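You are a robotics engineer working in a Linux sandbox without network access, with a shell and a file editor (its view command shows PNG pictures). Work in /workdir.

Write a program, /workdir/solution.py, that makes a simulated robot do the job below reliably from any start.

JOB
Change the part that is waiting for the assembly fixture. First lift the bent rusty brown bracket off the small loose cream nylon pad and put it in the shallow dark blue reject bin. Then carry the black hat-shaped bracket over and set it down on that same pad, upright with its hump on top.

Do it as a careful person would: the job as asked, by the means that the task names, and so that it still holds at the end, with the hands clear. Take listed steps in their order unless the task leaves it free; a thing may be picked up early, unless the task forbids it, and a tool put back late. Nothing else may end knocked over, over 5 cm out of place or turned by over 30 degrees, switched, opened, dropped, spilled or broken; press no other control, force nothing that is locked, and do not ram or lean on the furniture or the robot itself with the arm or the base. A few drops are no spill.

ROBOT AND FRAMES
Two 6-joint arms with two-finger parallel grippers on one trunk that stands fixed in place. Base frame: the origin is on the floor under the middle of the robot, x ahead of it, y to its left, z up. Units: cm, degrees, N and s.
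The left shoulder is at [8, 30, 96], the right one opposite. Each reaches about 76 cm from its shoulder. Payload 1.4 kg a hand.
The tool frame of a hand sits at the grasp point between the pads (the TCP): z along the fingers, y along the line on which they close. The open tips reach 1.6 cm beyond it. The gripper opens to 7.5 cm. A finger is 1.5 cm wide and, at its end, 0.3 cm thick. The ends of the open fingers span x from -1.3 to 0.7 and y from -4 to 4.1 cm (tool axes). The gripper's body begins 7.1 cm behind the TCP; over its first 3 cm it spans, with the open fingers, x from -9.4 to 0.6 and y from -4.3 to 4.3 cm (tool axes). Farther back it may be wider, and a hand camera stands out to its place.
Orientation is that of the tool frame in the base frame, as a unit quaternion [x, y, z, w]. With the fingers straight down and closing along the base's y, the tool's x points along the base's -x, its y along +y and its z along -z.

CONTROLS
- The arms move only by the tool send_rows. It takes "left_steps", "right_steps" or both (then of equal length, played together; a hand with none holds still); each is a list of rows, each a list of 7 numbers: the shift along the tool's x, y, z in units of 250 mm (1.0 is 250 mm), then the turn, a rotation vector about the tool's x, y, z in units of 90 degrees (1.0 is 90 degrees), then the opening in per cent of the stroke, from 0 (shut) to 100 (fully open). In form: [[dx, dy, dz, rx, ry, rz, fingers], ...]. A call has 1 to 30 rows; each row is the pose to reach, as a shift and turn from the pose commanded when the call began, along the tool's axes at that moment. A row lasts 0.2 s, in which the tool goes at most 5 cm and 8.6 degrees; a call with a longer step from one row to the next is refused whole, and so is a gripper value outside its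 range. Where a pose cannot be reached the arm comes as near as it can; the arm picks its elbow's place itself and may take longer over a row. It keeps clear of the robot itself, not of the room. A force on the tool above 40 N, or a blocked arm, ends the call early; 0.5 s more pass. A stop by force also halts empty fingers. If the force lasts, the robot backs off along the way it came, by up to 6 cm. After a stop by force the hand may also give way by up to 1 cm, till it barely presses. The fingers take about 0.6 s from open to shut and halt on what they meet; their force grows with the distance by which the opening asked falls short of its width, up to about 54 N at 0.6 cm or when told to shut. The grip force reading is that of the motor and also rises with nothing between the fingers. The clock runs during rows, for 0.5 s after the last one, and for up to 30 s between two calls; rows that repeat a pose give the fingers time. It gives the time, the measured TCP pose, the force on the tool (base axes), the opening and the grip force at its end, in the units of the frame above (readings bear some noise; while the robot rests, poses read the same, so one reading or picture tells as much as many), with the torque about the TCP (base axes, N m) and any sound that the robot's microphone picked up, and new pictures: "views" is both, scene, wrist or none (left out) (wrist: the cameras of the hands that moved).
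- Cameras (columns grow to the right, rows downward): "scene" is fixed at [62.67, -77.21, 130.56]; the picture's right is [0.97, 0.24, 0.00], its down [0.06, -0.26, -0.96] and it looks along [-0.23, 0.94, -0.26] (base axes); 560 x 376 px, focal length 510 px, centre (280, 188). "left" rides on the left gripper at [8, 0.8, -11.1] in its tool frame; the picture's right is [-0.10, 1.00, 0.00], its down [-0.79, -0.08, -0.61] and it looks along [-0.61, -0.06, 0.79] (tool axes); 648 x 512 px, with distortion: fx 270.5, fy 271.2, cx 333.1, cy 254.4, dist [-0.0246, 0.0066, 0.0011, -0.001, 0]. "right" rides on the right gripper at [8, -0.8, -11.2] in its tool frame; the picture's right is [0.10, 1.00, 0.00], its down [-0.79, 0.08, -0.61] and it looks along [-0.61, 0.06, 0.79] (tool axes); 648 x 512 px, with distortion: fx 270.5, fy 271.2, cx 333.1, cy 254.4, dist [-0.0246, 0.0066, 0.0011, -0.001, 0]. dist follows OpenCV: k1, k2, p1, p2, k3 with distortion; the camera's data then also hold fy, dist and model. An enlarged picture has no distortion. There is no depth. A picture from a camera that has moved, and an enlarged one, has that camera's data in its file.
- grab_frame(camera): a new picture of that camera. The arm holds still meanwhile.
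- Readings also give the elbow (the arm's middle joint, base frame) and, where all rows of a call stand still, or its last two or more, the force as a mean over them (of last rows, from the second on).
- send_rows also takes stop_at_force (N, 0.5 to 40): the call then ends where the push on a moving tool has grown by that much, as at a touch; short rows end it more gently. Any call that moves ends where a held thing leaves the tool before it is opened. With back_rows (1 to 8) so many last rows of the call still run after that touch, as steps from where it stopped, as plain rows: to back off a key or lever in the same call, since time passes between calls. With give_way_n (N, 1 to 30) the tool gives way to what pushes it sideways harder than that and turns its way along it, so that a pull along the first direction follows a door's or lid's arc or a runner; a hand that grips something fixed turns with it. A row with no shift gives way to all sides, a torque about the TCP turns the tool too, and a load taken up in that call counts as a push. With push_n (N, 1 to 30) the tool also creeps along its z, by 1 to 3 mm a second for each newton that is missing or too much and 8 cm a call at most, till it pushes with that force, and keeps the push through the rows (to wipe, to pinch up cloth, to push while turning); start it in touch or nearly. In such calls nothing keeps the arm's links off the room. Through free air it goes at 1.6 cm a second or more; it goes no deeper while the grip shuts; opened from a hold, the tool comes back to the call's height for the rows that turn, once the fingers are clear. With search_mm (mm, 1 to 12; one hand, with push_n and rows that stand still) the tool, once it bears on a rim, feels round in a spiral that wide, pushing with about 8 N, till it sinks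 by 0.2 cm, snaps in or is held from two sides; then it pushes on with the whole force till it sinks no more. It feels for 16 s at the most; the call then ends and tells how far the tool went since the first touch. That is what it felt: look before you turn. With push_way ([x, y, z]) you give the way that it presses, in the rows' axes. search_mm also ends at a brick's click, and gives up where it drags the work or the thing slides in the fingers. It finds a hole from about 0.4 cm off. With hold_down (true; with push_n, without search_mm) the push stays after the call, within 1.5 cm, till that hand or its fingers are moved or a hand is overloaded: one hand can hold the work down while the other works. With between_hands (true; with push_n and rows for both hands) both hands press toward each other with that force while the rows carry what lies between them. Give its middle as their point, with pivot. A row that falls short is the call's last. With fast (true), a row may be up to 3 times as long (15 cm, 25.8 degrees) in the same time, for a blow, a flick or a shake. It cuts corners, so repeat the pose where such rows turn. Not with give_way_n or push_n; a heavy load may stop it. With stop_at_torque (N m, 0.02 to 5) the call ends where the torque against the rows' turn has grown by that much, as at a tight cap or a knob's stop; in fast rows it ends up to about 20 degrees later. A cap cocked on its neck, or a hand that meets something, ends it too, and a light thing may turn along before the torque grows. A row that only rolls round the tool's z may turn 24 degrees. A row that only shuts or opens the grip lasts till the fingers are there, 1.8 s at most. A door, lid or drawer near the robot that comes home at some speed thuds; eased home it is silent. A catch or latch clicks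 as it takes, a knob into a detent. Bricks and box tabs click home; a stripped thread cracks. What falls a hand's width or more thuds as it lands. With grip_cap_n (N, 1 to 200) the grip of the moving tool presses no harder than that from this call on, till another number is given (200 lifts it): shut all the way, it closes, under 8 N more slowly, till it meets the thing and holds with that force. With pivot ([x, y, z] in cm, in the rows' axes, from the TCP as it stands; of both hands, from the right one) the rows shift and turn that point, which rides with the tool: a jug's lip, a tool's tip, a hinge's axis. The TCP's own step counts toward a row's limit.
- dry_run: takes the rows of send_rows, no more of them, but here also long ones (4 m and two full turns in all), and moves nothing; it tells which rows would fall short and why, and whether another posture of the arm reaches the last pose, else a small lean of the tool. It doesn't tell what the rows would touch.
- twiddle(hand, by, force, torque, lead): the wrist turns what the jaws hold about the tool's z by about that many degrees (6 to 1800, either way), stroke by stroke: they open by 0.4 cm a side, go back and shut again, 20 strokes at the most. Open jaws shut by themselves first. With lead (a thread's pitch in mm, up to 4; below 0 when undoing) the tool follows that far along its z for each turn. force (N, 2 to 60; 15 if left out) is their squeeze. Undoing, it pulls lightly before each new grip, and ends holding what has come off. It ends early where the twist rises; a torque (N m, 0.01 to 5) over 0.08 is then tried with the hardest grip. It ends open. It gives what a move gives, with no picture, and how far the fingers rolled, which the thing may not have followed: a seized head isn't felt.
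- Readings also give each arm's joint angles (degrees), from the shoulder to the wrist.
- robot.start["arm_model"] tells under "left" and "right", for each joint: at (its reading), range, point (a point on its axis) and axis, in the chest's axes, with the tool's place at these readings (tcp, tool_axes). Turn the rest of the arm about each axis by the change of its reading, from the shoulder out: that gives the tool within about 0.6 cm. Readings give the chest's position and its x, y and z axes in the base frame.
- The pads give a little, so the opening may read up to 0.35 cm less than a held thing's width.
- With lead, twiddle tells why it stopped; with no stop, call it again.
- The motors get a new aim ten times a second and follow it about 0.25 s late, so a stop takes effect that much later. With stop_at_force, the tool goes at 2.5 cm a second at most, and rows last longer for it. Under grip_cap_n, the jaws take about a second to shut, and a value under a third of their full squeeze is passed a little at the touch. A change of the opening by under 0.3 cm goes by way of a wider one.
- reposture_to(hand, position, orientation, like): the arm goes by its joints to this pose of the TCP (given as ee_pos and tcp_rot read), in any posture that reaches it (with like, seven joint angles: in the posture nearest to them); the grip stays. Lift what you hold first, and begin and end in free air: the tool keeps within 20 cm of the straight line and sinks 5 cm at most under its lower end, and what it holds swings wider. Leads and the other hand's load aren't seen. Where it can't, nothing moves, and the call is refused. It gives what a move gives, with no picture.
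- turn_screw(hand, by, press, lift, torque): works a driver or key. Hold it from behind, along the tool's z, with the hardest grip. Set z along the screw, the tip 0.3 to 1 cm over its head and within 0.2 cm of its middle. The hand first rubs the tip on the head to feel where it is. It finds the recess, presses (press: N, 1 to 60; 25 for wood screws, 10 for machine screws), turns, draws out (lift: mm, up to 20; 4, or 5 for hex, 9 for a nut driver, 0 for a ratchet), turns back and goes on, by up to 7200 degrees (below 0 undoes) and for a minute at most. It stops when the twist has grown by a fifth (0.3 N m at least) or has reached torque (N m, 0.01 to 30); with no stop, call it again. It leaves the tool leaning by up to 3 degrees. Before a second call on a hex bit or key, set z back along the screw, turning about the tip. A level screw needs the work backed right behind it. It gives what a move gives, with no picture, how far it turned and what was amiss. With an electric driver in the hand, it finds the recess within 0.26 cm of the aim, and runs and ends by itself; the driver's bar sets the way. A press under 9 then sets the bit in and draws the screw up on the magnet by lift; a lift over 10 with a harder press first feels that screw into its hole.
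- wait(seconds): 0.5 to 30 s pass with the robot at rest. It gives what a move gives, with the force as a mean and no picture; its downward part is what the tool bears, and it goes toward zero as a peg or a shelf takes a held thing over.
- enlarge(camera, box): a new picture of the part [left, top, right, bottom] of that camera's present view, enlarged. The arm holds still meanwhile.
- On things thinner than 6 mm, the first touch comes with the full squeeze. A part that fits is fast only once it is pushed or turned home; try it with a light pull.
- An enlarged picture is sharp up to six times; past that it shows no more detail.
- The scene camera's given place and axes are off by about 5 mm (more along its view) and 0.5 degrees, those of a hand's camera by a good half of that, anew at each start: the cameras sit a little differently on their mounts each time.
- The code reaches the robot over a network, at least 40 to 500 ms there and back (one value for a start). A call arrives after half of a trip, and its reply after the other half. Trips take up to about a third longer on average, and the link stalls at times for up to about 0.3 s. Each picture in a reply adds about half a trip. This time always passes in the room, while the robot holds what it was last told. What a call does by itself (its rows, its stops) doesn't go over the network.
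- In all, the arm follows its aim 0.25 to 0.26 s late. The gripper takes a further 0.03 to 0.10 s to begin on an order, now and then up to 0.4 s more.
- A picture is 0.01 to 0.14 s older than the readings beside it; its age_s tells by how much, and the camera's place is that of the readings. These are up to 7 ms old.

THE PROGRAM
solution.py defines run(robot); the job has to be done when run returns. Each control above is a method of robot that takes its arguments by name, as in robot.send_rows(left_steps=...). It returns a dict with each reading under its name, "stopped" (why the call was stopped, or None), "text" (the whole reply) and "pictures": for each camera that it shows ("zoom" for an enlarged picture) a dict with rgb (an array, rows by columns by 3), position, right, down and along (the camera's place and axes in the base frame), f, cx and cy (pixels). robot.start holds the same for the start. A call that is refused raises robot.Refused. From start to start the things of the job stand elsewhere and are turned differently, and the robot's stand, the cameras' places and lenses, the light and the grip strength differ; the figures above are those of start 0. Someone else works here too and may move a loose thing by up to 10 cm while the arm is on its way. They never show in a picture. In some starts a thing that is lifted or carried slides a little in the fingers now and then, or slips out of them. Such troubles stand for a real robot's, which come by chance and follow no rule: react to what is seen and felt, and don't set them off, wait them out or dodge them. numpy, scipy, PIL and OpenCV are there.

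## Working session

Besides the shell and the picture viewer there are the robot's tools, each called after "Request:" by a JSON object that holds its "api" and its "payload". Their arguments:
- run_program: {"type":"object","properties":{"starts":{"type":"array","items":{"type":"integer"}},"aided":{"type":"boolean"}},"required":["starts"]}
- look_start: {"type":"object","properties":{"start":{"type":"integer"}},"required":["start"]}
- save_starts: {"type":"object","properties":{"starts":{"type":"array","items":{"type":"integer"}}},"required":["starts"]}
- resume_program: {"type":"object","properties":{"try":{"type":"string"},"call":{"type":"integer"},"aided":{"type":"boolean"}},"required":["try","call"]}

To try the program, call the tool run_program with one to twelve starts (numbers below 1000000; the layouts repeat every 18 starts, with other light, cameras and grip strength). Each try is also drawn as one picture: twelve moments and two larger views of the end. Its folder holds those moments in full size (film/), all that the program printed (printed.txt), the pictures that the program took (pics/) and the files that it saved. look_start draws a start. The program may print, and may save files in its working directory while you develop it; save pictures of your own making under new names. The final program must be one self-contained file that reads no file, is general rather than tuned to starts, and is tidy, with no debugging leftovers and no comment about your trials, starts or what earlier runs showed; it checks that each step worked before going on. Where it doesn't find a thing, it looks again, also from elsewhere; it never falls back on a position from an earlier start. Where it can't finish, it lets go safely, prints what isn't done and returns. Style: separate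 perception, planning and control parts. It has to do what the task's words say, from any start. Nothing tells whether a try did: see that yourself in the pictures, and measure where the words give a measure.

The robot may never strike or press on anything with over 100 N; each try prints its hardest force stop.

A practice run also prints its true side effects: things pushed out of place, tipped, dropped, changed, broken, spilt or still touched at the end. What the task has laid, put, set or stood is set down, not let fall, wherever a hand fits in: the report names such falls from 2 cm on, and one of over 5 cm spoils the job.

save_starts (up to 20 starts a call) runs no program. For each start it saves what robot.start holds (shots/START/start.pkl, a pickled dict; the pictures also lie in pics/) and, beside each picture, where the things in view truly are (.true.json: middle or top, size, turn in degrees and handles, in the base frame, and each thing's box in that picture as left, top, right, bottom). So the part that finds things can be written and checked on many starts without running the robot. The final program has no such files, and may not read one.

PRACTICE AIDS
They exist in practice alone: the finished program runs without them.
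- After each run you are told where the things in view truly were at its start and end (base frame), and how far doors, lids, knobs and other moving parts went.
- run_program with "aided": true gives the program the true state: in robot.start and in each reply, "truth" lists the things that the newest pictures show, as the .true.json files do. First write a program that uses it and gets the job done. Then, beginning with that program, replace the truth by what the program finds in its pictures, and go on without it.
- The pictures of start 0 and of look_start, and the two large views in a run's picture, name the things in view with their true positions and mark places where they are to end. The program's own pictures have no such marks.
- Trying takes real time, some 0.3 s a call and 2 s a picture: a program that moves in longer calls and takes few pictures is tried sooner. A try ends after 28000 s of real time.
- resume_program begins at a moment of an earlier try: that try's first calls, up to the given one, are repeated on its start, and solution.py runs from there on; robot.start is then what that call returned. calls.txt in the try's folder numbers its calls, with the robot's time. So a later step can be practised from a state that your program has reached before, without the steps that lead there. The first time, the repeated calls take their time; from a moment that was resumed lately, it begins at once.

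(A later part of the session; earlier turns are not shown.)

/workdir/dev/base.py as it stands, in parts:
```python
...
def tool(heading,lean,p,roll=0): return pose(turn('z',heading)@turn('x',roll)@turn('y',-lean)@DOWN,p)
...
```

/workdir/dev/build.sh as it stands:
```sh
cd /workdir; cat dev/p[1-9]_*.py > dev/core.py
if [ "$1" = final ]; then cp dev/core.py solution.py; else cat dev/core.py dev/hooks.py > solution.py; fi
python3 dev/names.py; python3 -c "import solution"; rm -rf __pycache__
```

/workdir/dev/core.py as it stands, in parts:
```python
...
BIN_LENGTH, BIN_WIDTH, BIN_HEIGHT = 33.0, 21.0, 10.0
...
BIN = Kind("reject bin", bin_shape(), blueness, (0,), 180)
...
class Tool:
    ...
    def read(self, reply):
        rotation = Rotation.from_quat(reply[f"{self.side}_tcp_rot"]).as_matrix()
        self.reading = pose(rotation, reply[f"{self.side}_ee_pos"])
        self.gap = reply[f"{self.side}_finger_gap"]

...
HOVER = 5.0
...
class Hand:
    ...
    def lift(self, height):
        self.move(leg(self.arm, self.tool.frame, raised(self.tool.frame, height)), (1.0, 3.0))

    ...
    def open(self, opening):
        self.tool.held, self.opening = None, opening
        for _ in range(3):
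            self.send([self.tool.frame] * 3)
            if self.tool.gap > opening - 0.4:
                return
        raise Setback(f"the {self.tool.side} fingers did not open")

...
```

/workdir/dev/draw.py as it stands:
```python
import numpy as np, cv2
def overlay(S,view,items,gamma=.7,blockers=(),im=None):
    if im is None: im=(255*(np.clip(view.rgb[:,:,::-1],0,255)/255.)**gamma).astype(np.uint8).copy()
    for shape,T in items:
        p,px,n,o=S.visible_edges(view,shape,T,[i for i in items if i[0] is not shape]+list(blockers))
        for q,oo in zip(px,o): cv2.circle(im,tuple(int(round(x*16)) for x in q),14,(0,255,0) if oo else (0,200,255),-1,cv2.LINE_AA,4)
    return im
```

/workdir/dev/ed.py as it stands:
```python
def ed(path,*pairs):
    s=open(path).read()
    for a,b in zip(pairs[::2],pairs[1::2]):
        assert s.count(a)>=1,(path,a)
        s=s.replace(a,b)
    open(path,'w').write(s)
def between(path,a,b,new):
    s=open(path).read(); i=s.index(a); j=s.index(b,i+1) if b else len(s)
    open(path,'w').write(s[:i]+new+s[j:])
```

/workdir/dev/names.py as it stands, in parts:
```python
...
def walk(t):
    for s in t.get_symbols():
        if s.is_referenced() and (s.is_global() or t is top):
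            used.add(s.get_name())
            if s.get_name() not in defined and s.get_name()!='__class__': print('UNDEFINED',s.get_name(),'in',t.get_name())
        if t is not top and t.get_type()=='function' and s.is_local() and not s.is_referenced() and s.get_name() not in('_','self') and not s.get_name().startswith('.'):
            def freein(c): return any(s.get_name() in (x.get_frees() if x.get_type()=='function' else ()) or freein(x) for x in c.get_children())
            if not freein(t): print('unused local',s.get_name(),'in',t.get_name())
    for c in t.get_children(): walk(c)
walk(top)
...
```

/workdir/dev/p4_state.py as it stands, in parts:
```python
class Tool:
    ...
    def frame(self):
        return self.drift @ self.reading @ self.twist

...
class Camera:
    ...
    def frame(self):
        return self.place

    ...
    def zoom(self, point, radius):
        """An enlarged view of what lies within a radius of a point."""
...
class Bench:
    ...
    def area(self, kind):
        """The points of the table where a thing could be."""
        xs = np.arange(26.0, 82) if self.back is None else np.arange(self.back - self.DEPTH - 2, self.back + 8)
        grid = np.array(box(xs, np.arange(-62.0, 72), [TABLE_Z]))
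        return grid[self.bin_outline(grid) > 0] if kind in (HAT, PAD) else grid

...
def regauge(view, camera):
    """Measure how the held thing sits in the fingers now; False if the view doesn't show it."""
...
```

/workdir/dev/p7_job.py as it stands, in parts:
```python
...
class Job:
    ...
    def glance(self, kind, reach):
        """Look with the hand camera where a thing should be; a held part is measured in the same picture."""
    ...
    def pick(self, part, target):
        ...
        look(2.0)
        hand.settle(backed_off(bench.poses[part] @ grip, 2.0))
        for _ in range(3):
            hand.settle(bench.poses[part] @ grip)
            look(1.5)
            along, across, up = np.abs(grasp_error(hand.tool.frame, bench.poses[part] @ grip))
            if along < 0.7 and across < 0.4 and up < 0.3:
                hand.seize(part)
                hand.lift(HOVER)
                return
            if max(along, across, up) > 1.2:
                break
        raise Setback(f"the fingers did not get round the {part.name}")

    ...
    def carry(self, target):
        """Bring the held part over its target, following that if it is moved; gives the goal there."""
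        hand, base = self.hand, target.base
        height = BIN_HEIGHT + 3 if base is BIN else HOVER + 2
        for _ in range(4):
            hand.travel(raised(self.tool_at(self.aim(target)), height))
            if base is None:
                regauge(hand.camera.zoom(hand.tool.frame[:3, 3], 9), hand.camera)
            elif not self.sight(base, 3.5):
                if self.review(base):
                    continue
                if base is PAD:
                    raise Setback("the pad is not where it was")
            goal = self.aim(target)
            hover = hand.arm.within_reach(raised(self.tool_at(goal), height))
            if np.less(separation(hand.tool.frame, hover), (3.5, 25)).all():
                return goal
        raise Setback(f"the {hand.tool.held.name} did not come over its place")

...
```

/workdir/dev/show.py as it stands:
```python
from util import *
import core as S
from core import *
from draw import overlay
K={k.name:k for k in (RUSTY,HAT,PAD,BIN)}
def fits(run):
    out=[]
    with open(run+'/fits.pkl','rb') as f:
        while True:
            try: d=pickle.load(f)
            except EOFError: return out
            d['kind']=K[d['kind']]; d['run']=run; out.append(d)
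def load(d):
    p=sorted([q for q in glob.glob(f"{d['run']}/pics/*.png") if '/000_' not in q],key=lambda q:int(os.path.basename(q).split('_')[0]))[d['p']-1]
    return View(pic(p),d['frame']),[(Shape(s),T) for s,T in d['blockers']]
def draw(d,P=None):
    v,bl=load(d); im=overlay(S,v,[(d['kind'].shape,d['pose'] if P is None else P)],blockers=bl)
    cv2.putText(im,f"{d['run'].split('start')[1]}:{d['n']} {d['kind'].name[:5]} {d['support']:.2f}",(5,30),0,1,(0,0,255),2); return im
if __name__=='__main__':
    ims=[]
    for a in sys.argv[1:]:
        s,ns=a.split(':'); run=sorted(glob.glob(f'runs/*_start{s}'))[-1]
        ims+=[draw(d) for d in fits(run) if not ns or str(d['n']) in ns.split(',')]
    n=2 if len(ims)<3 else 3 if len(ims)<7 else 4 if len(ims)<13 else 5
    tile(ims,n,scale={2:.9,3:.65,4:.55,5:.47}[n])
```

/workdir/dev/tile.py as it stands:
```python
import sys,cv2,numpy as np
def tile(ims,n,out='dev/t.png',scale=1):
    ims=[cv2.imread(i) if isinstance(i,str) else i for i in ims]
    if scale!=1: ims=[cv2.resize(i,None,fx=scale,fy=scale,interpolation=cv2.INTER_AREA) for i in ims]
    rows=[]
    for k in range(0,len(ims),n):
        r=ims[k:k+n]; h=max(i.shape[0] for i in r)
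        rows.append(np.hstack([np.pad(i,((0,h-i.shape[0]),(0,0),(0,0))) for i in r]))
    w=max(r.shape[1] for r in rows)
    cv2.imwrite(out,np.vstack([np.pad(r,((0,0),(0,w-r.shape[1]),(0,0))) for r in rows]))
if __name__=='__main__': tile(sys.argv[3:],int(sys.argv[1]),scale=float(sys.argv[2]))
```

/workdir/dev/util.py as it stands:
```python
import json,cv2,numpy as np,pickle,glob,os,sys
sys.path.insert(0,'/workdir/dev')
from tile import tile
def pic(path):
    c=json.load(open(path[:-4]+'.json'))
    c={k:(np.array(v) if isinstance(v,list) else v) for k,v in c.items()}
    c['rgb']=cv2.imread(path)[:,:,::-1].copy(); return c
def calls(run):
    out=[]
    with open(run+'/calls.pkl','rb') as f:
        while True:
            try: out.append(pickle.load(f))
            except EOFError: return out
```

```bash
cd /workdir; python3 - <<'E'
import re
s=open('dev/names.py').read()
a=s.index("        if t is not top and t.get_type()"); b=s.index("    for c in t.get_children(): walk(c)")
open('dev/names.py','w').write(s[:a]+s[b:])
E
tail -n +22 runs/009_start6/log.txt | cut -c1-140
```

```text
[19 30s]    align l same drift [-0.3  0.3 -0.2] twist [-1. -1. -3.]
[20 32s]     mv l 3 [52.1 -5.2 95.5] h0 r-11 l36 err [-0.1  0.1 -0.6] 1 gap 6.41 F [ 0. -0.  0.] 
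[21 34s]     mv l 3 [52.1 -5.2 95.5] h0 r-11 l36 err [-0.  -0.1 -0.2] 0 gap 6.41 F [-2.  3. -1.] 
[22 36s]     mv l 6 [52.1 -5.6 93.5] h0 r-11 l36 err [-0.   0.2 -0.4] 1 gap 6.41 F [ 7. -4.  2.] 
[23 37s]     mv l 3 [52.1 -5.6 93.5] h0 r-11 l36 err [ 0.1 -0.1  0.4] 0 gap 6.41 F [-10.   7.  -4.] 
[24 38s]     mv l 2 [52.1 -5.6 93.5] h0 r-11 l36 err [-0.1  0.  -0.4] 0 gap 6.41 F [-7.  6. -3.] 
[25 40s]     mv l 3 [52.1 -5.6 93.5] h0 r-11 l36 err [-0. -0. -0.] 0 gap 6.41 F [-2.  1. -1.] 
[26 40s]    track rusty bracket [52.7 -6.1 92. ] y-90 t12 s0.92 v0.88 d[-0.  -0.2  0. ] [-0. -0.  0.]
[26 40s]    align l same drift [-0.3  0.5 -0.2] twist [-1. -0. -3.]
[27 43s]     mv l 6 [52.2 -5.4 93.4] h-0 r-11 l35 err [-0.2 -0.   0. ] 0 gap 4.81 F [ 2. -2. -0.] 
[28 45s]     mv l 9 [52.  -5.5 98.4] h-1 r-13 l38 err [-0.2  0.1 -0.7] 1 gap 4.81 F [ 4. -3.  0.] 
[28 45s] GOAL reject bin [41.2 32.2 93.5] h-14 r0 l24 [41.5 32.  91.9] y-104 t12 c0.5 sp9.8 rm2.9
[29 47s]     mv l 6 [ 51.9  -5.4 106.5] h-3 r-19 l46 err [-0.2  0.1 -0.3] 1 gap 4.81 F [ 0. -0. -3.] 
[30 53s]     mv l 23 [ 41.2  32.2 106.5] h-14 r0 l24 err [ 0.3 -0.3 -0.1] 2 gap 4.81 F [-1. -1. -2.] 
[31 53s]    track rusty bracket [ 41.9  31.9 104.8] y-103 t10 s0.97 v0.90 d[-0.1  0.1  0. ] [ 1. -0.  1.]
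[31 53s]    track reject bin [43.8 27.  95. ] y167 t0 s0.86 v0.89 d[0.4 0.  0. ] [ 0. -0.  1.]
[31 53s]    align l same drift [-0.6  0.6 -0.3] twist [-0. -0. -2.]
[31 53s] GOAL reject bin [41.2 32.1 93.5] h-15 r-0 l23 [41.5 32.  91.9] y-104 t12 c0.2 sp9.9 rm2.8
[32 55s]     mv l 4 [ 41.2  32.1 105.5] h-15 r-0 l23 err [-0.3 -0.   0.3] 1 gap 4.81 F [-2.  0. -1.] 
[33 55s]    track reject bin [43.4 26.9 94.9] y166 t0 s0.74 v1.00 d[ 0.  -0.  -0.1] [ 0. -0. -0.]
[34 59s]     mv l 15 [ 41.2  32.1 100.5] h-15 r-0 l23 err [-0.   0.  -0.3] 1 gap 4.81 F [4. 1. 1.] 
[35 59s]    track reject bin [43.4 26.9 94.9] y166 t1 s0.72 v1.00 d[ 0.  -0.  -0.1] [ 0. -1. -0.]
[36 64s]     mv l 15 [41.2 32.1 95. ] h-15 r-0 l23 err [-0.   0.1  0.1] 0 gap 4.81 F [3. 1. 1.] 
[37 64s]    track rusty bracket [41.6 32.2 94. ] y-109 t7 s0.21 v0.92 d[0.1 0.  0.5] [-4. -5. -5.]
[38 66s]     mv l 7 [41.2 32.1 92.9] h-15 r-0 l23 err [0.1 0.1 0.4] 1 gap 4.78 F [1. 1. 0.] 
[39 68s]     mv l 3 [41.4 32.2 93.3] h-15 r0 l24 err [ 0. -0.  0.] 0 gap 6.29 F [-0.  1.  1.] 
[40 70s]     mv l 9 [41.4 32.2 98.3] h-15 r0 l24 err [ 0.1 -0.1 -0.6] 0 gap 6.29 F [-1.  2. -2.] 
[41 70s]    fingers 6.29 [-0.35 -0.26 -0.16]
[41 70s]    track rusty bracket [41.6 32.2 91.2] y-106 t3 s0.99 v0.18 d[-0.1  0.1 -0.2] [-3.  0. -3.]
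[41 70s] SETBACK the rusty bracket does not show where it was set down
[42 74s]     mv l 11 [ 41.5  32.1 104. ] h-15 r0 l24 err [-0.1 -0.   0.6] 1 gap 6.29 F [-6.  1. -6.] 
[43 74s]    track reject bin [43.3 27.  94.9] y166 t1 s0.78 v1.06 d[-0.   0.  -0.1] [-0. -1.  0.]
[44 76s]     mv l 3 [ 41.5  32.1 104.6] h-15 r0 l25 err [0. 0. 0.] 0 gap 6.38 F [1. 0. 2.] 
[46 76s]    fingers 6.38 None
[46 76s]    identify rusty bracket [41.7 32.1 91.2] y-102 t2 s0.89 v0.99 
[47 82s]     mv l 11 [ 24.5  30.  105. ] h-0 r0 l12 err [ 0.3 -0.  -0.1] 0 gap 6.38 F [2. 1. 1.] 
[47 82s] GRASP hat bracket right [ 41.  -24.3  92.3] h-55 r-0 l40 op6.4 c0.0 sp4.6 rm3.9
[48 87s]     mv r 18 [ 41.  -24.3 105. ] h-55 r-0 l40 err [-0.2  0.   0.1] 1 gap 6.41 F [-6. -4. -5.] 
[49 89s]     mv r 6 [ 41.  -24.3  97.3] h-55 r-0 l40 err [0.2 0.  0. ] 0 gap 6.41 F [2. 1. 1.] 
[50 89s]    fingers 6.41 [-0.06  0.03 -0.28]
[50 89s]    track hat bracket [ 42.3 -25.   91.3] y122 t3 s0.99 v1.00 d[ 0.8 -0.1  0.2] [ 1. -3. -3.]
[50 89s]    align r same drift [-0.6  0.2 -0.2] twist [ 0.  0. -4.]
[50 89s] GRASP hat bracket right [ 41.  -24.3  92.3] h-55 r-0 l40 op6.4 c0.0 sp4.3 rm3.9
[51 92s]     mv r 8 [ 41.  -24.3  94.7] h-55 r-0 l40 err [ 0.1 -0.   0.2] 1 gap 6.41 F [2. 2. 2.] 
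[52 92s]    fingers 6.41 [-0.06  0.03 -0.29]
[52 92s]    track hat bracket [ 41.5 -25.1  91.1] y125 t0 s0.99 v1.00 d[ 0.  -0.2  0. ] [-0. -0. -0.]
[52 92s]    align r same drift [-0.6  0.4 -0.2] twist [ 0.  0. -4.]
[53 94s]     mv r 3 [ 41.  -24.3  94.3] h-55 r-0 l40 err [-0.  -0.2 -0.4] 1 gap 6.41 F [ 0.  0. -2.] 
[54 96s]     mv r 3 [ 41.  -24.3  94.3] h-55 r-0 l40 err [-0.1 -0.1 -0.3] 0 gap 6.41 F [-1. -2. -1.] 
[55 97s]     mv r 2 [ 41.  -24.3  94.3] h-55 r-0 l40 err [-0.1 -0.1 -0.1] 0 gap 6.41 F [ 0. -1. -2.] 
[56 99s]     mv r 6 [ 41.  -24.3  92.3] h-55 r-0 l40 err [0.3 0.1 0.8] 1 gap 6.41 F [1. 0. 2.] 
[57 100s]     mv r 4 [ 41.  -24.3  92.3] h-55 r0 l40 err [0.1 0.1 0.2] 1 gap 6.41 F [0. 1. 1.] 
[58 102s]     mv r 2 [ 41.  -24.3  92.3] h-55 r0 l40 err [-0.1 -0.1 -0.2] 0 gap 6.41 F [-2. -1. -0.] 
[59 103s]     mv r 2 [ 41.  -24.3  92.3] h-55 r-0 l40 err [-0.1 -0.  -0.1] 0 gap 6.41 F [-4. -2. -1.] 
[60 103s]    track hat bracket [ 41.4 -24.7  91. ] y125 t0 s0.94 v1.00 d[-0.   0.2 -0.1] [ 0. -0.  0.]
[60 103s]    align r same drift [-0.6  0.2 -0.1] twist [ 1.  0. -4.]
[61 106s]     mv r 6 [ 40.9 -24.4  92.2] h-56 r-0 l40 err [ 0.2 -0.1 -0. ] 0 gap 4.35 F [ 0. -0.  1.] 
[62 109s]     mv r 9 [ 41.1 -24.5  97.2] h-56 r-0 l40 err [-0.2 -0.1 -0.8] 1 gap 4.35 F [-3. -2. -4.] 
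[62 109s] GOAL pad [52.3 -5.8 93.6] h-32 r-0 l40 [52.8 -6.1 92.5] y148 t0 c0.6 sp2.7 rm3.0
[63 110s]     mv r 4 [ 40.9 -24.6 100.6] h-56 r-2 l39 err [-0.1  0.1 -0.1] 0 gap 4.35 F [-1. -3. -4.] 
[64 114s]     mv r 14 [ 52.3  -5.8 100.6] h-32 r3 l41 err [ 0.1 -0.1  0.9] 1 gap 4.35 F [-9. -7. -5.] 
[65 115s]     mv r 2 [ 52.3  -5.8 100.6] h-32 r3 l41 err [ 0.1 -0.  -0.6] 1 gap 4.35 F [6. 5. 2.] 
[66 115s]    track hat bracket [52.8 -6.1 99. ] y148 t3 s0.86 v0.73 d[ 0.1 -0.1  0. ] [0. 0. 0.]
[66 115s]    track pad [52.4 -5.7 91.1] y1 t1 s0.92 v1.00 d[-0.3  0.3  0.4] [ 0. -1.  1.]
[66 115s]    align r same drift [-0.2 -0.1 -0.5] twist [ 1.  1. -4.]
[66 115s] GOAL pad [52.2 -5.7 93.6] h-32 r-0 l40 [52.8 -6.1 92.5] y148 t0 c0.3 sp2.9 rm3.0
[67 119s]     mv r 14 [52.2 -5.7 95.1] h-32 r-0 l40 err [ 0.3 -0.1  0.3] 1 gap 4.35 F [4. 4. 1.] 
[68 121s]     mv r 3 [52.2 -5.7 95.1] h-32 r-0 l40 err [0.  0.  0.2] 0 gap 4.35 F [ 4.  2. -0.] 
[69 121s]    track hat bracket [52.6 -6.  94.2] y148 t0 s0.84 v0.72 d[-0. -0.  0.] [-0. -0. -0.]
[69 121s]    track pad [52.4 -5.7 90.9] y1 t3 s0.66 v0.45 d[-0.4  0.4  0.2] [3. 1. 1.]
[70 123s]     mv r 3 [52.2 -5.7 94.6] h-32 r-0 l40 err [ 0.   0.  -0.3] 0 gap 4.35 F [4. 2. 0.] 
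[71 124s]     mv r 2 [52.2 -5.7 94.6] h-32 r-0 l40 err [ 0.   0.1 -0.3] 0 gap 4.35 F [ 1. -0. -1.] 
[72 125s]     mv r 2 [52.2 -5.7 94.6] h-32 r-0 l40 err [-0.  -0.  -0.2] 0 gap 4.35 F [-7. -5. -4.] 
[73 126s]     mv r 4 [52.2 -5.7 93.3] h-32 r-0 l40 err [-0.2 -0.1  0.8] 1 gap 4.35 F [-2. -2. -2.] stopped in row 3 (right hand): the force 
[74 128s]     mv r 4 [52.2 -5.7 93.3] h-32 r-0 l40 err [-0.1 -0.   0.1] 0 gap 4.35 F [-4. -3. -2.] stopped in row 4 (right hand): the force 
[75 130s]     mv r 3 [52.2 -5.7 93.4] h-32 r-1 l39 err [ 0.2  0.2 -0. ] 1 gap 5.77 F [3. 2. 1.] 
[76 132s]     mv r 9 [52.4 -5.6 98.3] h-32 r0 l40 err [0.  0.  0.6] 1 gap 5.77 F [5. 5. 4.] 
[77 132s]    track hat bracket [52.6 -6.  92.3] y148 t1 s0.94 v1.00 d[-0.1  0.  -0.2] [0. 1. 0.]
[78 135s]     mv r 5 [ 52.3  -5.5 105. ] h-32 r8 l44 err [ 0.3 -0.  -0.9] 1 gap 5.77 F [-1. -2. -2.] 
[79 140s]     mv r 23 [ 24.5 -30.  105. ] h-0 r0 l12 err [ 0.1 -0.   0.3] 1 gap 5.77 F [2. 1. 2.] 
[79 140s] END
```

View /workdir/runs/009_start6/film.png

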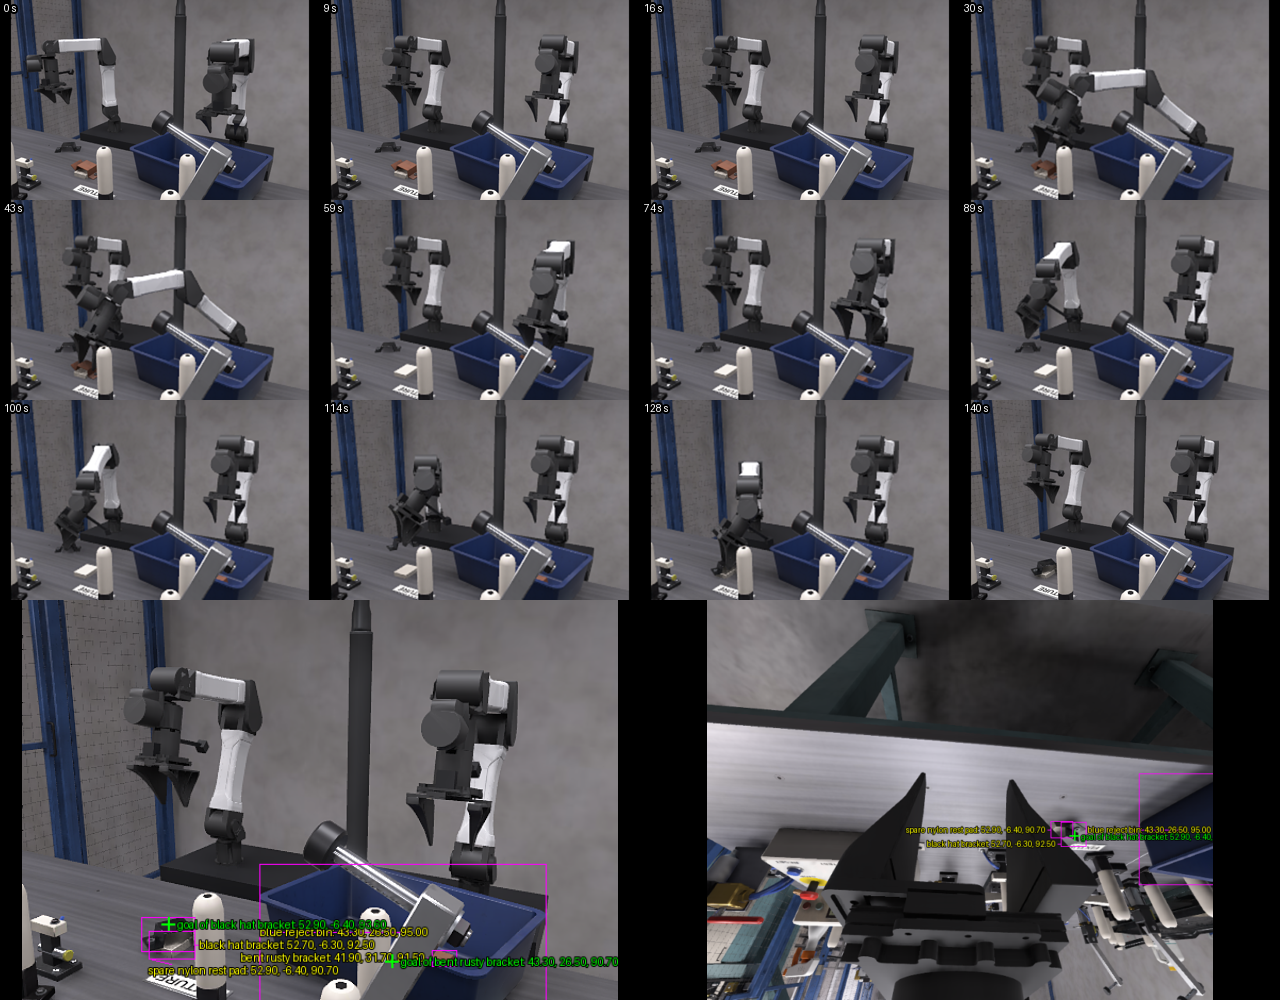

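```bash
cd /workdir; python3 dev/show.py 6:31,37,41,69,77 
```

```text
(no output)
```

View /workdir/dev/t.png

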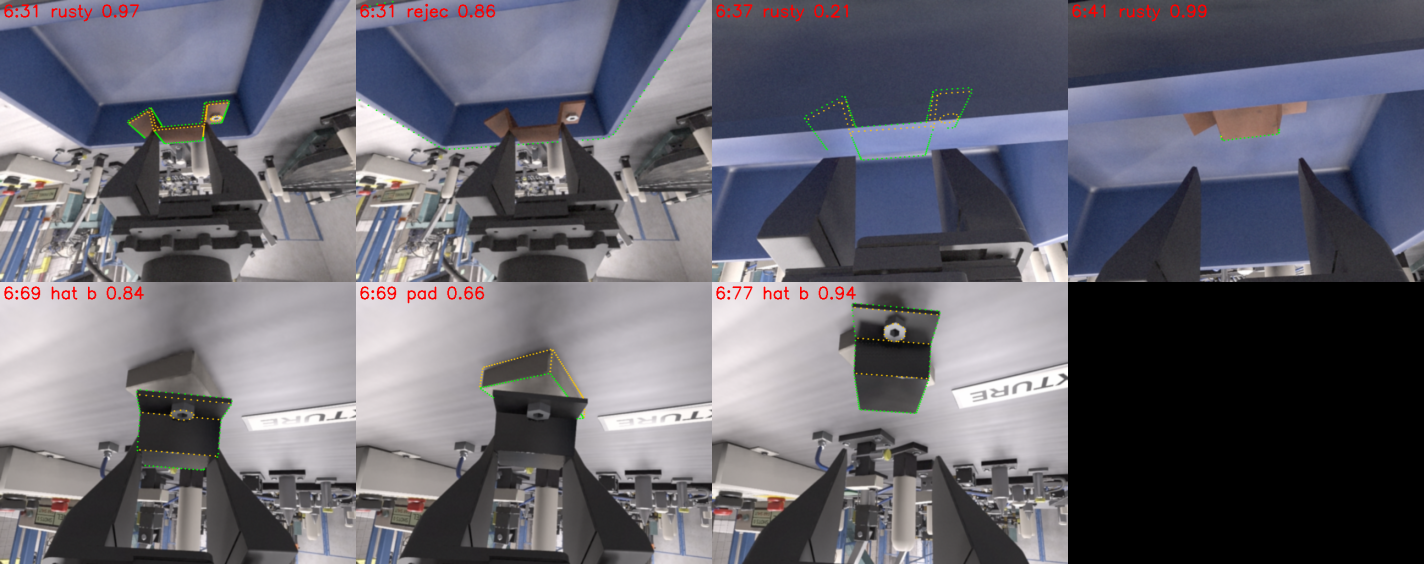

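```bash
cd /workdir; python3 - <<'E'
import sys; sys.path.insert(0,'dev')
from ed import *
ed('dev/p7_job.py','''        else:
            regauge(hand.camera.zoom(hand.tool.frame[:3, 3], 9), hand.camera)
        if hand.touch_down''','''        elif goal.base is None:
            regauge(hand.camera.zoom(hand.tool.frame[:3, 3], 9), hand.camera)
        if hand.touch_down''','''        hand.lift(HOVER)
        found = self.glance(part, 2.5)''','''        hand.lift(BIN_HEIGHT + 2 if goal.base is BIN else HOVER)
        found = self.glance(part, 2.5)''')
ed('dev/p4_state.py','self.back + 8)','self.back + 4)')
E
sh dev/build.sh
cat > dev/sum.sh <<'E'
# sum.sh START... : key lines of the last run of each start
for s in "$@"; do d=$(ls -d /workdir/runs/*_start$s | tail -1); echo "== $d"; grep -E "SETBACK|SLID|FAIL|Error|ODD|stopped" $d/log.txt | sed -e 's/stopped in row/STOP/' | cut -c1-170; done
E
```

```text
(no output)
```

Request:
{"api": "run_program", "payload": {"starts": [0,1,2,3,4,5]}}

```text
start 0: the program ran to its end; ended at 14 s after 12 calls; force stops 0; side effects: none; picture: runs/010_start0/film.png
truly, at the start (base frame, cm): bent rusty bracket middle [58.0, 14.8, 91.9], turned -90.0 degrees; blue reject bin middle [48.7, 49.7, 95.0], turned -25.0 degrees; black hat bracket middle [54.2, -9.8, 91.1], turned 64.0 degrees; spare nylon rest pad middle [58.0, 14.6, 90.7], turned -90.0 degrees
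truly, at the end (base frame, cm): bent rusty bracket middle [58.0, 14.8, 91.9], turned -90.0 degrees; blue reject bin middle [48.7, 49.7, 95.0], turned -25.0 degrees; black hat bracket middle [54.2, -9.8, 91.1], turned 64.0 degrees; spare nylon rest pad middle [58.0, 14.6, 90.7], turned -90.0 degrees
Not done: the rusty bracket is not in the reject bin and the hat bracket is not on the pad (no hand can take the rusty bracket from where it lies to its place).

start 1: the program ran to its end; ended at 99 s after 53 calls; force stops 0; side effects: bracket was dragged, not carried; picture: runs/010_start1/film.png
truly, at the start (base frame, cm): bent rusty bracket middle [58.0, 13.1, 91.9], turned -90.0 degrees; blue reject bin middle [48.9, 42.3, 95.0], turned -18.0 degrees; black hat bracket middle [58.1, 2.2, 91.1], turned -10.0 degrees; spare nylon rest pad middle [58.0, 12.9, 90.7], turned -90.0 degrees; fixture clamp switch middle [68.3, -44.0, 98.8], turned to 0.0 degrees (shut 0.0, open 90.0)
truly, at the end (base frame, cm): bent rusty bracket middle [50.8, 48.3, 91.5], turned 0.0 degrees; blue reject bin middle [48.9, 42.3, 95.0], turned -18.0 degrees; black hat bracket middle [54.2, 7.7, 91.1], turned -8.0 degrees; spare nylon rest pad middle [57.9, 12.9, 90.7], turned -90.0 degrees
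truly, parts that move: fixture clamp switch turns from 0 (shut) to 90 (open) degrees: 0 at the start, 0 to 0 on the way, 0 at the end; front left clamp arm turns from 0 (shut) to 115 (open) degrees: 115 at the start, 115 to 115 on the way, 115 at the end
Looking again: the hat bracket is not where it was.
Not done: the hat bracket is not on the pad (no hand can take the hat bracket from where it lies to its place).

start 2: the program ran to its end; ended at 199 s after 112 calls; force stops 0; side effects: none; picture: runs/010_start2/film.png
truly, at the start (base frame, cm): bent rusty bracket middle [63.0, -13.3, 91.9], turned -90.0 degrees; blue reject bin middle [52.7, 15.2, 95.0], turned -11.0 degrees; black hat bracket middle [50.6, -19.0, 91.1], turned 58.0 degrees; spare nylon rest pad middle [63.0, -13.5, 90.7], turned -90.0 degrees
truly, at the end (base frame, cm): bent rusty bracket middle [53.0, 9.2, 91.5], turned -11.0 degrees; blue reject bin middle [52.7, 15.2, 95.0], turned -11.0 degrees; black hat bracket middle [62.9, -13.4, 92.5], turned 37.0 degrees; spare nylon rest pad middle [63.0, -13.5, 90.7], turned -90.0 degrees
Looking again: the left hand has no grasp on the rusty bracket.
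Done: the rusty bracket is in the reject bin and the hat bracket stands on the pad.

start 3: the program ran to its end; ended at 199 s after 99 calls; force stops 0; side effects: none; picture: runs/010_start3/film.png
truly, at the start (base frame, cm): bent rusty bracket middle [68.0, -16.9, 91.9], turned -90.0 degrees; blue reject bin middle [60.6, 13.2, 95.0], turned -9.0 degrees; black hat bracket middle [58.2, -23.9, 91.1], turned -89.0 degrees; spare nylon rest pad middle [68.0, -17.1, 90.7], turned -90.0 degrees
truly, at the end (base frame, cm): bent rusty bracket middle [61.5, 6.4, 91.5], turned -171.0 degrees; blue reject bin middle [60.6, 13.2, 95.0], turned -9.0 degrees; black hat bracket middle [67.4, -17.7, 92.5], turned -56.0 degrees; spare nylon rest pad middle [67.9, -17.3, 90.7], turned -90.0 degrees
truly, parts that move: front left clamp arm turns from 0 (shut) to 115 (open) degrees: 115 at the start, 115 to 115 on the way, 115 at the end
Done: the rusty bracket is in the reject bin and the hat bracket stands on the pad.

start 4: the program ran to its end; ended at 81 s after 49 calls; force stops 0; side effects: bad bracket was dropped, not set down; bent rusty bracket was let fall 11 cm into its place; picture: runs/010_start4/film.png
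truly, at the start (base frame, cm): bent rusty bracket middle [58.0, -5.0, 91.9], turned -90.0 degrees; blue reject bin middle [49.2, 24.0, 95.0], turned 167.0 degrees; black hat bracket middle [51.0, -32.8, 91.1], turned -68.0 degrees; spare nylon rest pad middle [58.0, -5.2, 90.7], turned -90.0 degrees
truly, at the end (base frame, cm): bent rusty bracket middle [50.7, 16.0, 91.5], turned -154.0 degrees; blue reject bin middle [49.2, 24.0, 95.0], turned 167.0 degrees; black hat bracket middle [51.0, -32.8, 91.1], turned -68.0 degrees; spare nylon rest pad middle [57.9, -4.9, 90.7], turned -90.0 degrees
truly, parts that move: front left clamp arm turns from 0 (shut) to 115 (open) degrees: 115 at the start, 115 to 115 on the way, 115 at the end
Looking again: the rusty bracket has left the fingers.
Not done: the hat bracket is not on the pad (no hand can take the hat bracket from where it lies to its place).

start 5: the program ran to its end; ended at 164 s after 86 calls; force stops 0; side effects: none; picture: runs/010_start5/film.png
truly, at the start (base frame, cm): bent rusty bracket middle [53.0, -7.3, 91.9], turned -90.0 degrees; blue reject bin middle [47.5, 17.0, 95.0], turned 7.0 degrees; black hat bracket middle [41.9, -16.5, 91.1], turned -96.0 degrees; spare nylon rest pad middle [53.0, -7.5, 90.7], turned -90.0 degrees
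truly, at the end (base frame, cm): bent rusty bracket middle [43.0, 11.9, 91.5], turned -82.0 degrees; blue reject bin middle [47.5, 17.0, 95.0], turned 7.0 degrees; black hat bracket middle [52.6, -7.9, 92.5], turned -148.0 degrees; spare nylon rest pad middle [52.9, -7.9, 90.7], turned -90.0 degrees; fixture clamp switch middle [63.3, -49.0, 98.8], turned to 0.0 degrees (shut 0.0, open 90.0)
truly, parts that move: fixture clamp switch turns from 0 (shut) to 90 (open) degrees: 0 at the start, 0 to 0 on the way, 0 at the end; main switch turns from 0 (shut) to 90 (open) degrees: 90 at the start, 90 to 90 on the way, 90 at the end
Looking again: the rusty bracket does not show where it was set down.
Done: the rusty bracket is in the reject bin and the hat bracket stands on the pad.
```

```bash
cd /workdir; cat runs/010_start0/log.txt | tail -n 6| cut -c1-140; echo; tail -n 22 runs/010_start1/log.txt | cut -c1-140; echo; grep -v fingers runs/010_start4/log.txt | tail -n +5 | cut -c1-150
```

```text
[5 10s]     mv r 11 [ 24.5 -30.  105. ] h0 r0 l9 err [-0.2  0.  -0.3] 0 gap 7.5 F [ 0. -1. -1.] 
[6 11s]     mv r 2 [ 24.5 -30.  105. ] h0 r0 l12 err [-0.  -0.   0.3] 0 gap 7.5 F [ 1. -0.  3.] 
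[8 11s]    identify reject bin [48.2 50.8 95.8] y154 t1 s0.89 v1.00 
[10 11s]    identify rusty bracket [57.8 13.4 93. ] y91 t170 s0.85 v0.99 
[12 11s]    identify hat bracket [ 54.  -11.4  92.3] y64 t0 s0.90 v1.00 
[12 11s] END

[36 68s]     mv l 20 [ 51.9  49.8 104.6] h90 r-10 l33 err [ 0.1  0.  -0.5] 1 gap 6.29 F [ 1.  1. -1.] 
[37 68s]    fingers 6.29 [-0.07 -0.18  0.08]
[37 68s]    track rusty bracket [52.  50.1 91.2] y1 t1 s0.79 v1.02 d[ 0.2 -0.  -0.2] [-1.  0. -0.]
[37 68s] GRASP hat bracket left [58.   2.8 92.3] h-10 r0 l40 op6.4 c0.0 sp2.9 rm3.9
[38 70s]     mv l 3 [ 52.   49.9 106.1] h90 r-12 l33 err [-0.1 -0.1 -0. ] 0 gap 6.41 F [-3. -0. -2.] 
[39 76s]     mv l 29 [ 58.    2.8 106.1] h-11 r-3 l51 err [-0.4  0.5  0.8] 1 gap 6.41 F [-6.  4. -3.] 
[40 78s]     mv l 7 [58.   2.8 97.3] h-10 r-0 l40 err [ 0.3 -0.4  0.3] 1 gap 6.41 F [-7.  5. -2.] 
[41 78s]    fingers 6.41 [-0.1  -0.18  0.1 ]
[41 78s]    track hat bracket [59.6  3.8 90.9] y171 t8 s0.24 v1.01 d[ 0.9  1.2 -0.2] [-4.  7.  2.]
[41 78s] SETBACK the hat bracket is not where it was
[42 82s]     mv l 12 [ 58.4   2.4 104. ] h-11 r-2 l49 err [-0.  -0.2 -1.4] 2 gap 6.41 F [-2.  2. -2.] 
[43 82s]    track reject bin [49.6 44.4 94.8] y163 t1 s0.55 v0.99 d[-0.1  1.4 -0.2] [-0.  1.  0.]
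[45 82s]    identify reject bin [49.8 42.7 95.9] y162 t0 s0.53 v0.99 
[46 82s]    identify reject bin [ 67.9 -26.7 106.5] y154 t0 s0.33 v1.00 
[47 82s]    identify reject bin [49.6 44.6 94.7] y163 t1 s0.53 v1.00 
[48 86s]     mv l 3 [ 58.4   2.3 102.6] h-11 r-2 l47 err [0. 0. 0.] 0 gap 6.41 F [-0.  2. -2.] 
[50 86s]    fingers 6.41 [-0.07 -0.16 -0.01]
[50 86s]    identify hat bracket [55.4  8.7 88.9] y-6 t178 s0.91 v1.14 
[51 91s]     mv l 7 [ 58.5   2.2 113. ] h-12 r-6 l61 err [-0.1  0.  -0.2] 0 gap 6.41 F [ 7. -5.  4.] 
[52 97s]     mv l 26 [ 24.5  30.  113. ] h-0 r-0 l32 err [0.2 0.1 0.4] 1 gap 6.41 F [ 1. -0.  2.] 
[53 99s]     mv l 7 [ 24.5  30.  105. ] h-0 r0 l12 err [-0.5  0.2  0.1] 1 gap 6.41 F [ 1. -1.  3.] 
[53 99s] END

[5 10s]     mv r 12 [ 24.5 -29.8 105. ] h0 r1 l9 err [-0.2  0.1 -0.2] 1 gap 7.51 F [-0.  0. -2.] 
[6 12s]     mv r 2 [ 24.5 -30.  105. ] h0 r0 l12 err [-0.1  0.2  0.4] 0 gap 7.51 F [3. 1. 1.] 
[8 12s]    identify reject bin [46.9 24.5 93.9] y168 t1 s0.76 v1.00 
[10 12s]    identify rusty bracket [58.9 -5.2 92.3] y-3 t15 s0.58 v0.99 
[11 12s]    identify rusty bracket [59.8 -5.2 92.4] y178 t167 s0.60 v0.99 
[12 18s]     mv l 17 [ 50.9  23.9 106. ] h-8 r0 l23 err [-0.1  0.2  0.5] 1 gap 7.51 F [-5.  1. -3.] 
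[14 18s]    identify rusty bracket [58.1 -5.4 91.8] y-89 t14 s0.92 v0.29 
[15 18s]    identify rusty bracket [55.1 31.6 90.9] y75 t2 s0.25 v1.01 
[16 18s]    identify rusty bracket [50.9 11.9 94.1] y-16 t176 s0.19 v0.79 
[17 26s]     mv l 17 [ 24.5  30.  106.4] h-0 r0 l13 err [0.3 0.2 0. ] 1 gap 7.51 F [ 2. -1.  2.] 
[18 27s]     mv l 2 [ 24.5  30.  105. ] h-0 r0 l12 err [-0.2  0.1  0.1] 0 gap 7.51 F [-1. -0. -0.] 
[19 31s]     mv r 18 [ 49.7 -13.6 106. ] h21 r0 l26 err [-0.  -0.3  0.9] 2 gap 7.51 F [-1.  0.  1.] 
[20 32s]     mv r 2 [ 49.7 -13.6 106. ] h21 r-0 l26 err [-0.  -0.  -0.5] 1 gap 7.51 F [-4. -1. -2.] 
[22 32s]    identify rusty bracket [56.8 -6.3 89.9] y-91 t14 s0.79 v0.99 
[23 38s]     mv r 18 [ 24.5 -30.  105.5] h0 r-0 l12 err [ 0.6 -0.  -0.2] 1 gap 7.51 F [1. 1. 2.] 
[25 38s]    identify hat bracket [ 39.5 -14.4  90.7] y2 t179 s0.56 v1.00 
[26 38s]    identify hat bracket [62.8  9.5 90.9] y162 t4 s0.52 v1.00 
[27 38s]    identify hat bracket [40.9 -4.7 91.6] y-2 t176 s0.56 v1.00 
[28 38s]    identify hat bracket [52.3  8.9 91.3] y174 t86 s0.68 v0.61 
[28 38s] GRASP rusty bracket left [56.1 -5.9 93.7] h-1 r-12 l45 op6.4 c0.3 sp2.5 rm3.8
[29 42s]     mv l 3 [ 24.3  30.1 107.1] h-0 r-0 l15 err [ 0.  -0.  -0.4] 1 gap 6.4 F [-1. -0. -4.] 
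[30 48s]     mv l 28 [ 56.1  -4.9 107.1] h-3 r-17 l54 err [-0.1  0.1  0.9] 0 gap 6.4 F [-7.  7. -5.] 
[31 50s]     mv l 7 [56.1 -4.9 98.6] h-1 r-12 l45 err [ 0.1  0.  -0.3] 0 gap 6.4 F [-3.  2. -2.] 
[32 50s]    track rusty bracket [58.4 -4.4 91.2] y-89 t12 s0.88 v0.95 d[ 1.6  1.9 -1.1] [-0. -3.  3.]
[32 50s]    align l same drift [-1.2 -1.8  1.2] twist [1. 4. 1.]
[32 50s] GRASP rusty bracket left [56.2 -5.9 93.7] h-1 r-12 l41 op6.4 c0.3 sp2.6 rm3.9
[33 54s]     mv l 11 [56.2 -5.5 96.1] h-1 r-12 l41 err [-0.2 -0.2  0.4] 0 gap 6.4 F [ 3. -3.  2.] 
[34 55s]     mv l 3 [56.2 -5.5 96.1] h-1 r-12 l41 err [-0.1  0.   0. ] 0 gap 6.4 F [ 8. -6.  3.] 
[35 55s]    track rusty bracket [57.2 -6.2 92.3] y-91 t14 s0.91 v1.00 d[0.4 0.1 0.1] [-0. -0.  0.]
[35 55s]    align l SLID drift [-1.2 -1.8  1.1] twist [1. 4. 2.]
[36 56s]     mv l 3 [56.5 -5.5 95.7] h-1 r-12 l41 err [-0.1 -0.1  0.2] 0 gap 6.4 F [0. 0. 1.] 
[37 58s]     mv l 2 [56.5 -5.5 95.7] h-1 r-12 l41 err [-0.   0.  -0.1] 0 gap 6.4 F [ 6. -5.  4.] 
[38 59s]     mv l 6 [56.5 -5.9 93.7] h-1 r-12 l41 err [0.1 0.1 0.1] 0 gap 6.4 F [-3.  2. -0.] 
[39 59s]    track rusty bracket [57.3 -6.4 92.2] y-91 t13 s0.86 v0.85 d[ 0.1 -0.2  0. ] [ 0.  0. -0.]
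[39 59s]    align l same drift [-1.3 -1.6  1. ] twist [1. 4. 2.]
[40 62s]     mv l 6 [56.6 -5.6 93.8] h-1 r-11 l41 err [ 0.1  0.  -0.1] 0 gap 4.75 F [-5.  3.  0.] 
[41 64s]     mv l 9 [56.6 -5.6 98.8] h-1 r-12 l42 err [-0.3  0.2 -1.6] 2 gap 4.75 F [11. -7.  2.] 
[41 64s] GOAL reject bin [46.2 20.5 93.5] h-84 r0 l36 [45.9 20.1 91.9] y-174 t12 c0.8 sp3.9 rm3.3
[42 67s]     mv l 7 [ 56.3  -5.4 106.5] h-2 r-17 l49 err [-0.1  0.2 -0.9] 1 gap 4.59 F [-8.  7. -6.] 
[43 71s]    ODD {'heard': 'thud'}
[43 71s]     mv l 25 [ 46.2  20.5 106.5] h-84 r4 l38 err [ 2.3 -5.5  0.1] 18 gap 2.24 F [-5.  1. -2.] stopped in row 19 (left hand): the held thing le
[44 71s]    track reject bin [46.8 24.5 93.9] y168 t1 s0.77 v1.00 d[-0.   0.  -1.1] [0. 1. 0.]
[45 73s]     mv l 3 [ 48.4  15.  106.6] h-67 r-1 l39 err [-0.  -0.  -0.2] 0 gap 6.4 F [4. 1. 3.] 
[47 73s]    identify rusty bracket [48.  14.9 92.2] y-155 t6 s0.95 v1.00 
[48 79s]     mv l 20 [ 24.5  30.  106.5] h-0 r-0 l12 err [ 0.2 -0.   0.3] 1 gap 6.4 F [3. 0. 3.] 
[49 81s]     mv l 3 [ 24.5  30.  105. ] h-0 r0 l12 err [-0.2  0.  -0.1] 1 gap 6.4 F [ 2. -0.  3.] 
[49 81s] END
```

```bash
cd /workdir; python3 dev/show.py 4:10,14,22,28 0:10 1:50; cp dev/t.png dev/A.png; python3 dev/tile.py 2 1.2 runs/010_start4/pics/*_scene.png
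```

```text
(no output)
```

View /workdir/dev/A.png

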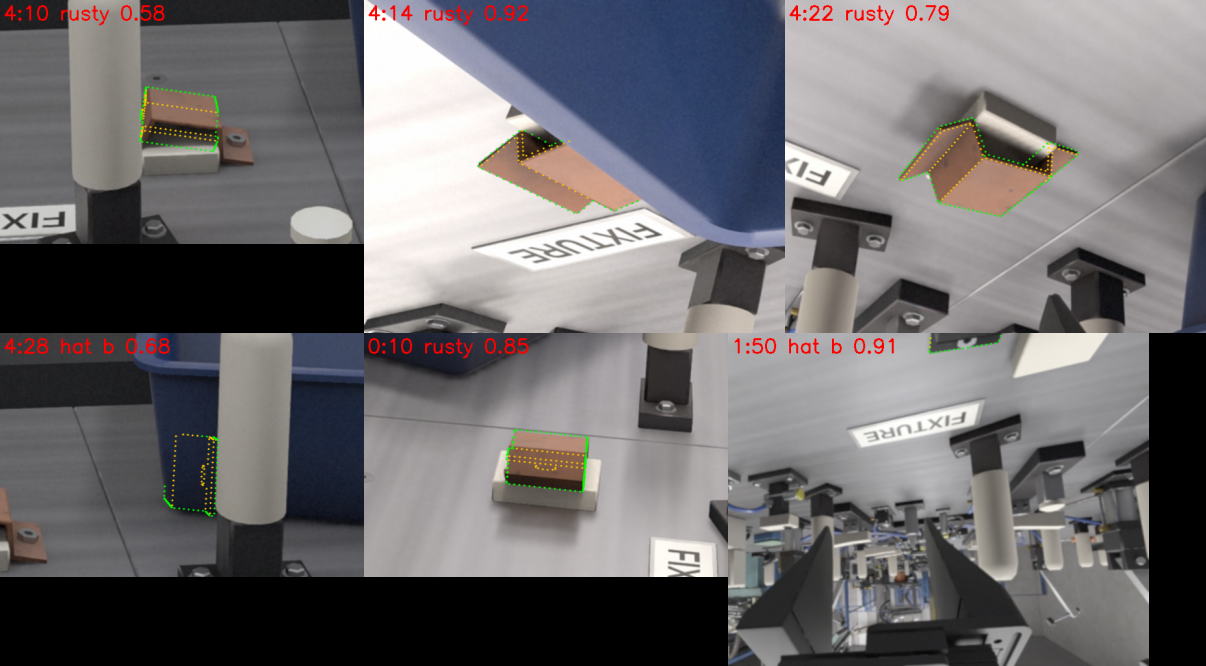

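View /workdir/dev/t.png

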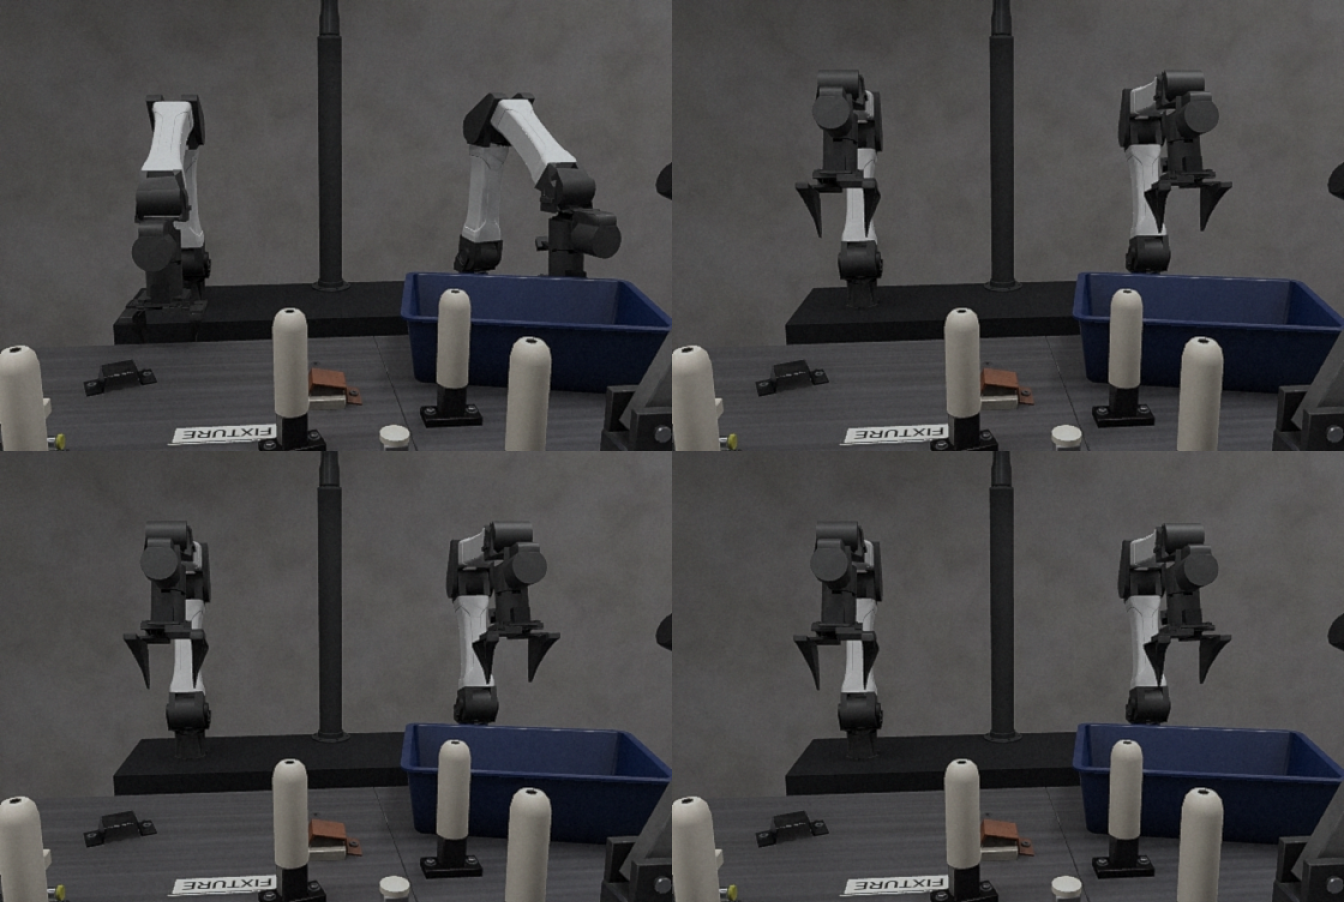

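Request:
{"api": "save_starts", "payload": {"starts": [100,101,102,103,104,105,106,107,108,109,110,111,112,113,114,115,116,117,118,119]}}

```text
shots/100: start.pkl, pics/000_scene.true.json, pics/000_right.true.json, pics/000_left.true.json
shots/101: start.pkl, pics/000_scene.true.json, pics/000_right.true.json, pics/000_left.true.json
shots/102: start.pkl, pics/000_scene.true.json, pics/000_right.true.json, pics/000_left.true.json
shots/103: start.pkl, pics/000_scene.true.json, pics/000_right.true.json, pics/000_left.true.json
shots/104: start.pkl, pics/000_scene.true.json, pics/000_right.true.json, pics/000_left.true.json
shots/105: start.pkl, pics/000_scene.true.json, pics/000_right.true.json, pics/000_left.true.json
shots/106: start.pkl, pics/000_scene.true.json, pics/000_right.true.json, pics/000_left.true.json
shots/107: start.pkl, pics/000_scene.true.json, pics/000_right.true.json, pics/000_left.true.json
shots/108: start.pkl, pics/000_scene.true.json, pics/000_right.true.json, pics/000_left.true.json
shots/109: start.pkl, pics/000_scene.true.json, pics/000_right.true.json, pics/000_left.true.json
shots/110: start.pkl, pics/000_scene.true.json, pics/000_right.true.json, pics/000_left.true.json
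shots/111: start.pkl, pics/000_scene.true.json, pics/000_right.true.json, pics/000_left.true.json
shots/112: start.pkl, pics/000_scene.true.json, pics/000_right.true.json, pics/000_left.true.json
shots/113: start.pkl, pics/000_scene.true.json, pics/000_right.true.json, pics/000_left.true.json
shots/114: start.pkl, pics/000_scene.true.json, pics/000_right.true.json, pics/000_left.true.json
shots/115: start.pkl, pics/000_scene.true.json, pics/000_right.true.json, pics/000_left.true.json
shots/116: start.pkl, pics/000_scene.true.json, pics/000_right.true.json, pics/000_left.true.json
shots/117: start.pkl, pics/000_scene.true.json, pics/000_right.true.json, pics/000_left.true.json
shots/118: start.pkl, pics/000_scene.true.json, pics/000_right.true.json, pics/000_left.true.json
shots/119: start.pkl, pics/000_scene.true.json, pics/000_right.true.json, pics/000_left.true.json
```

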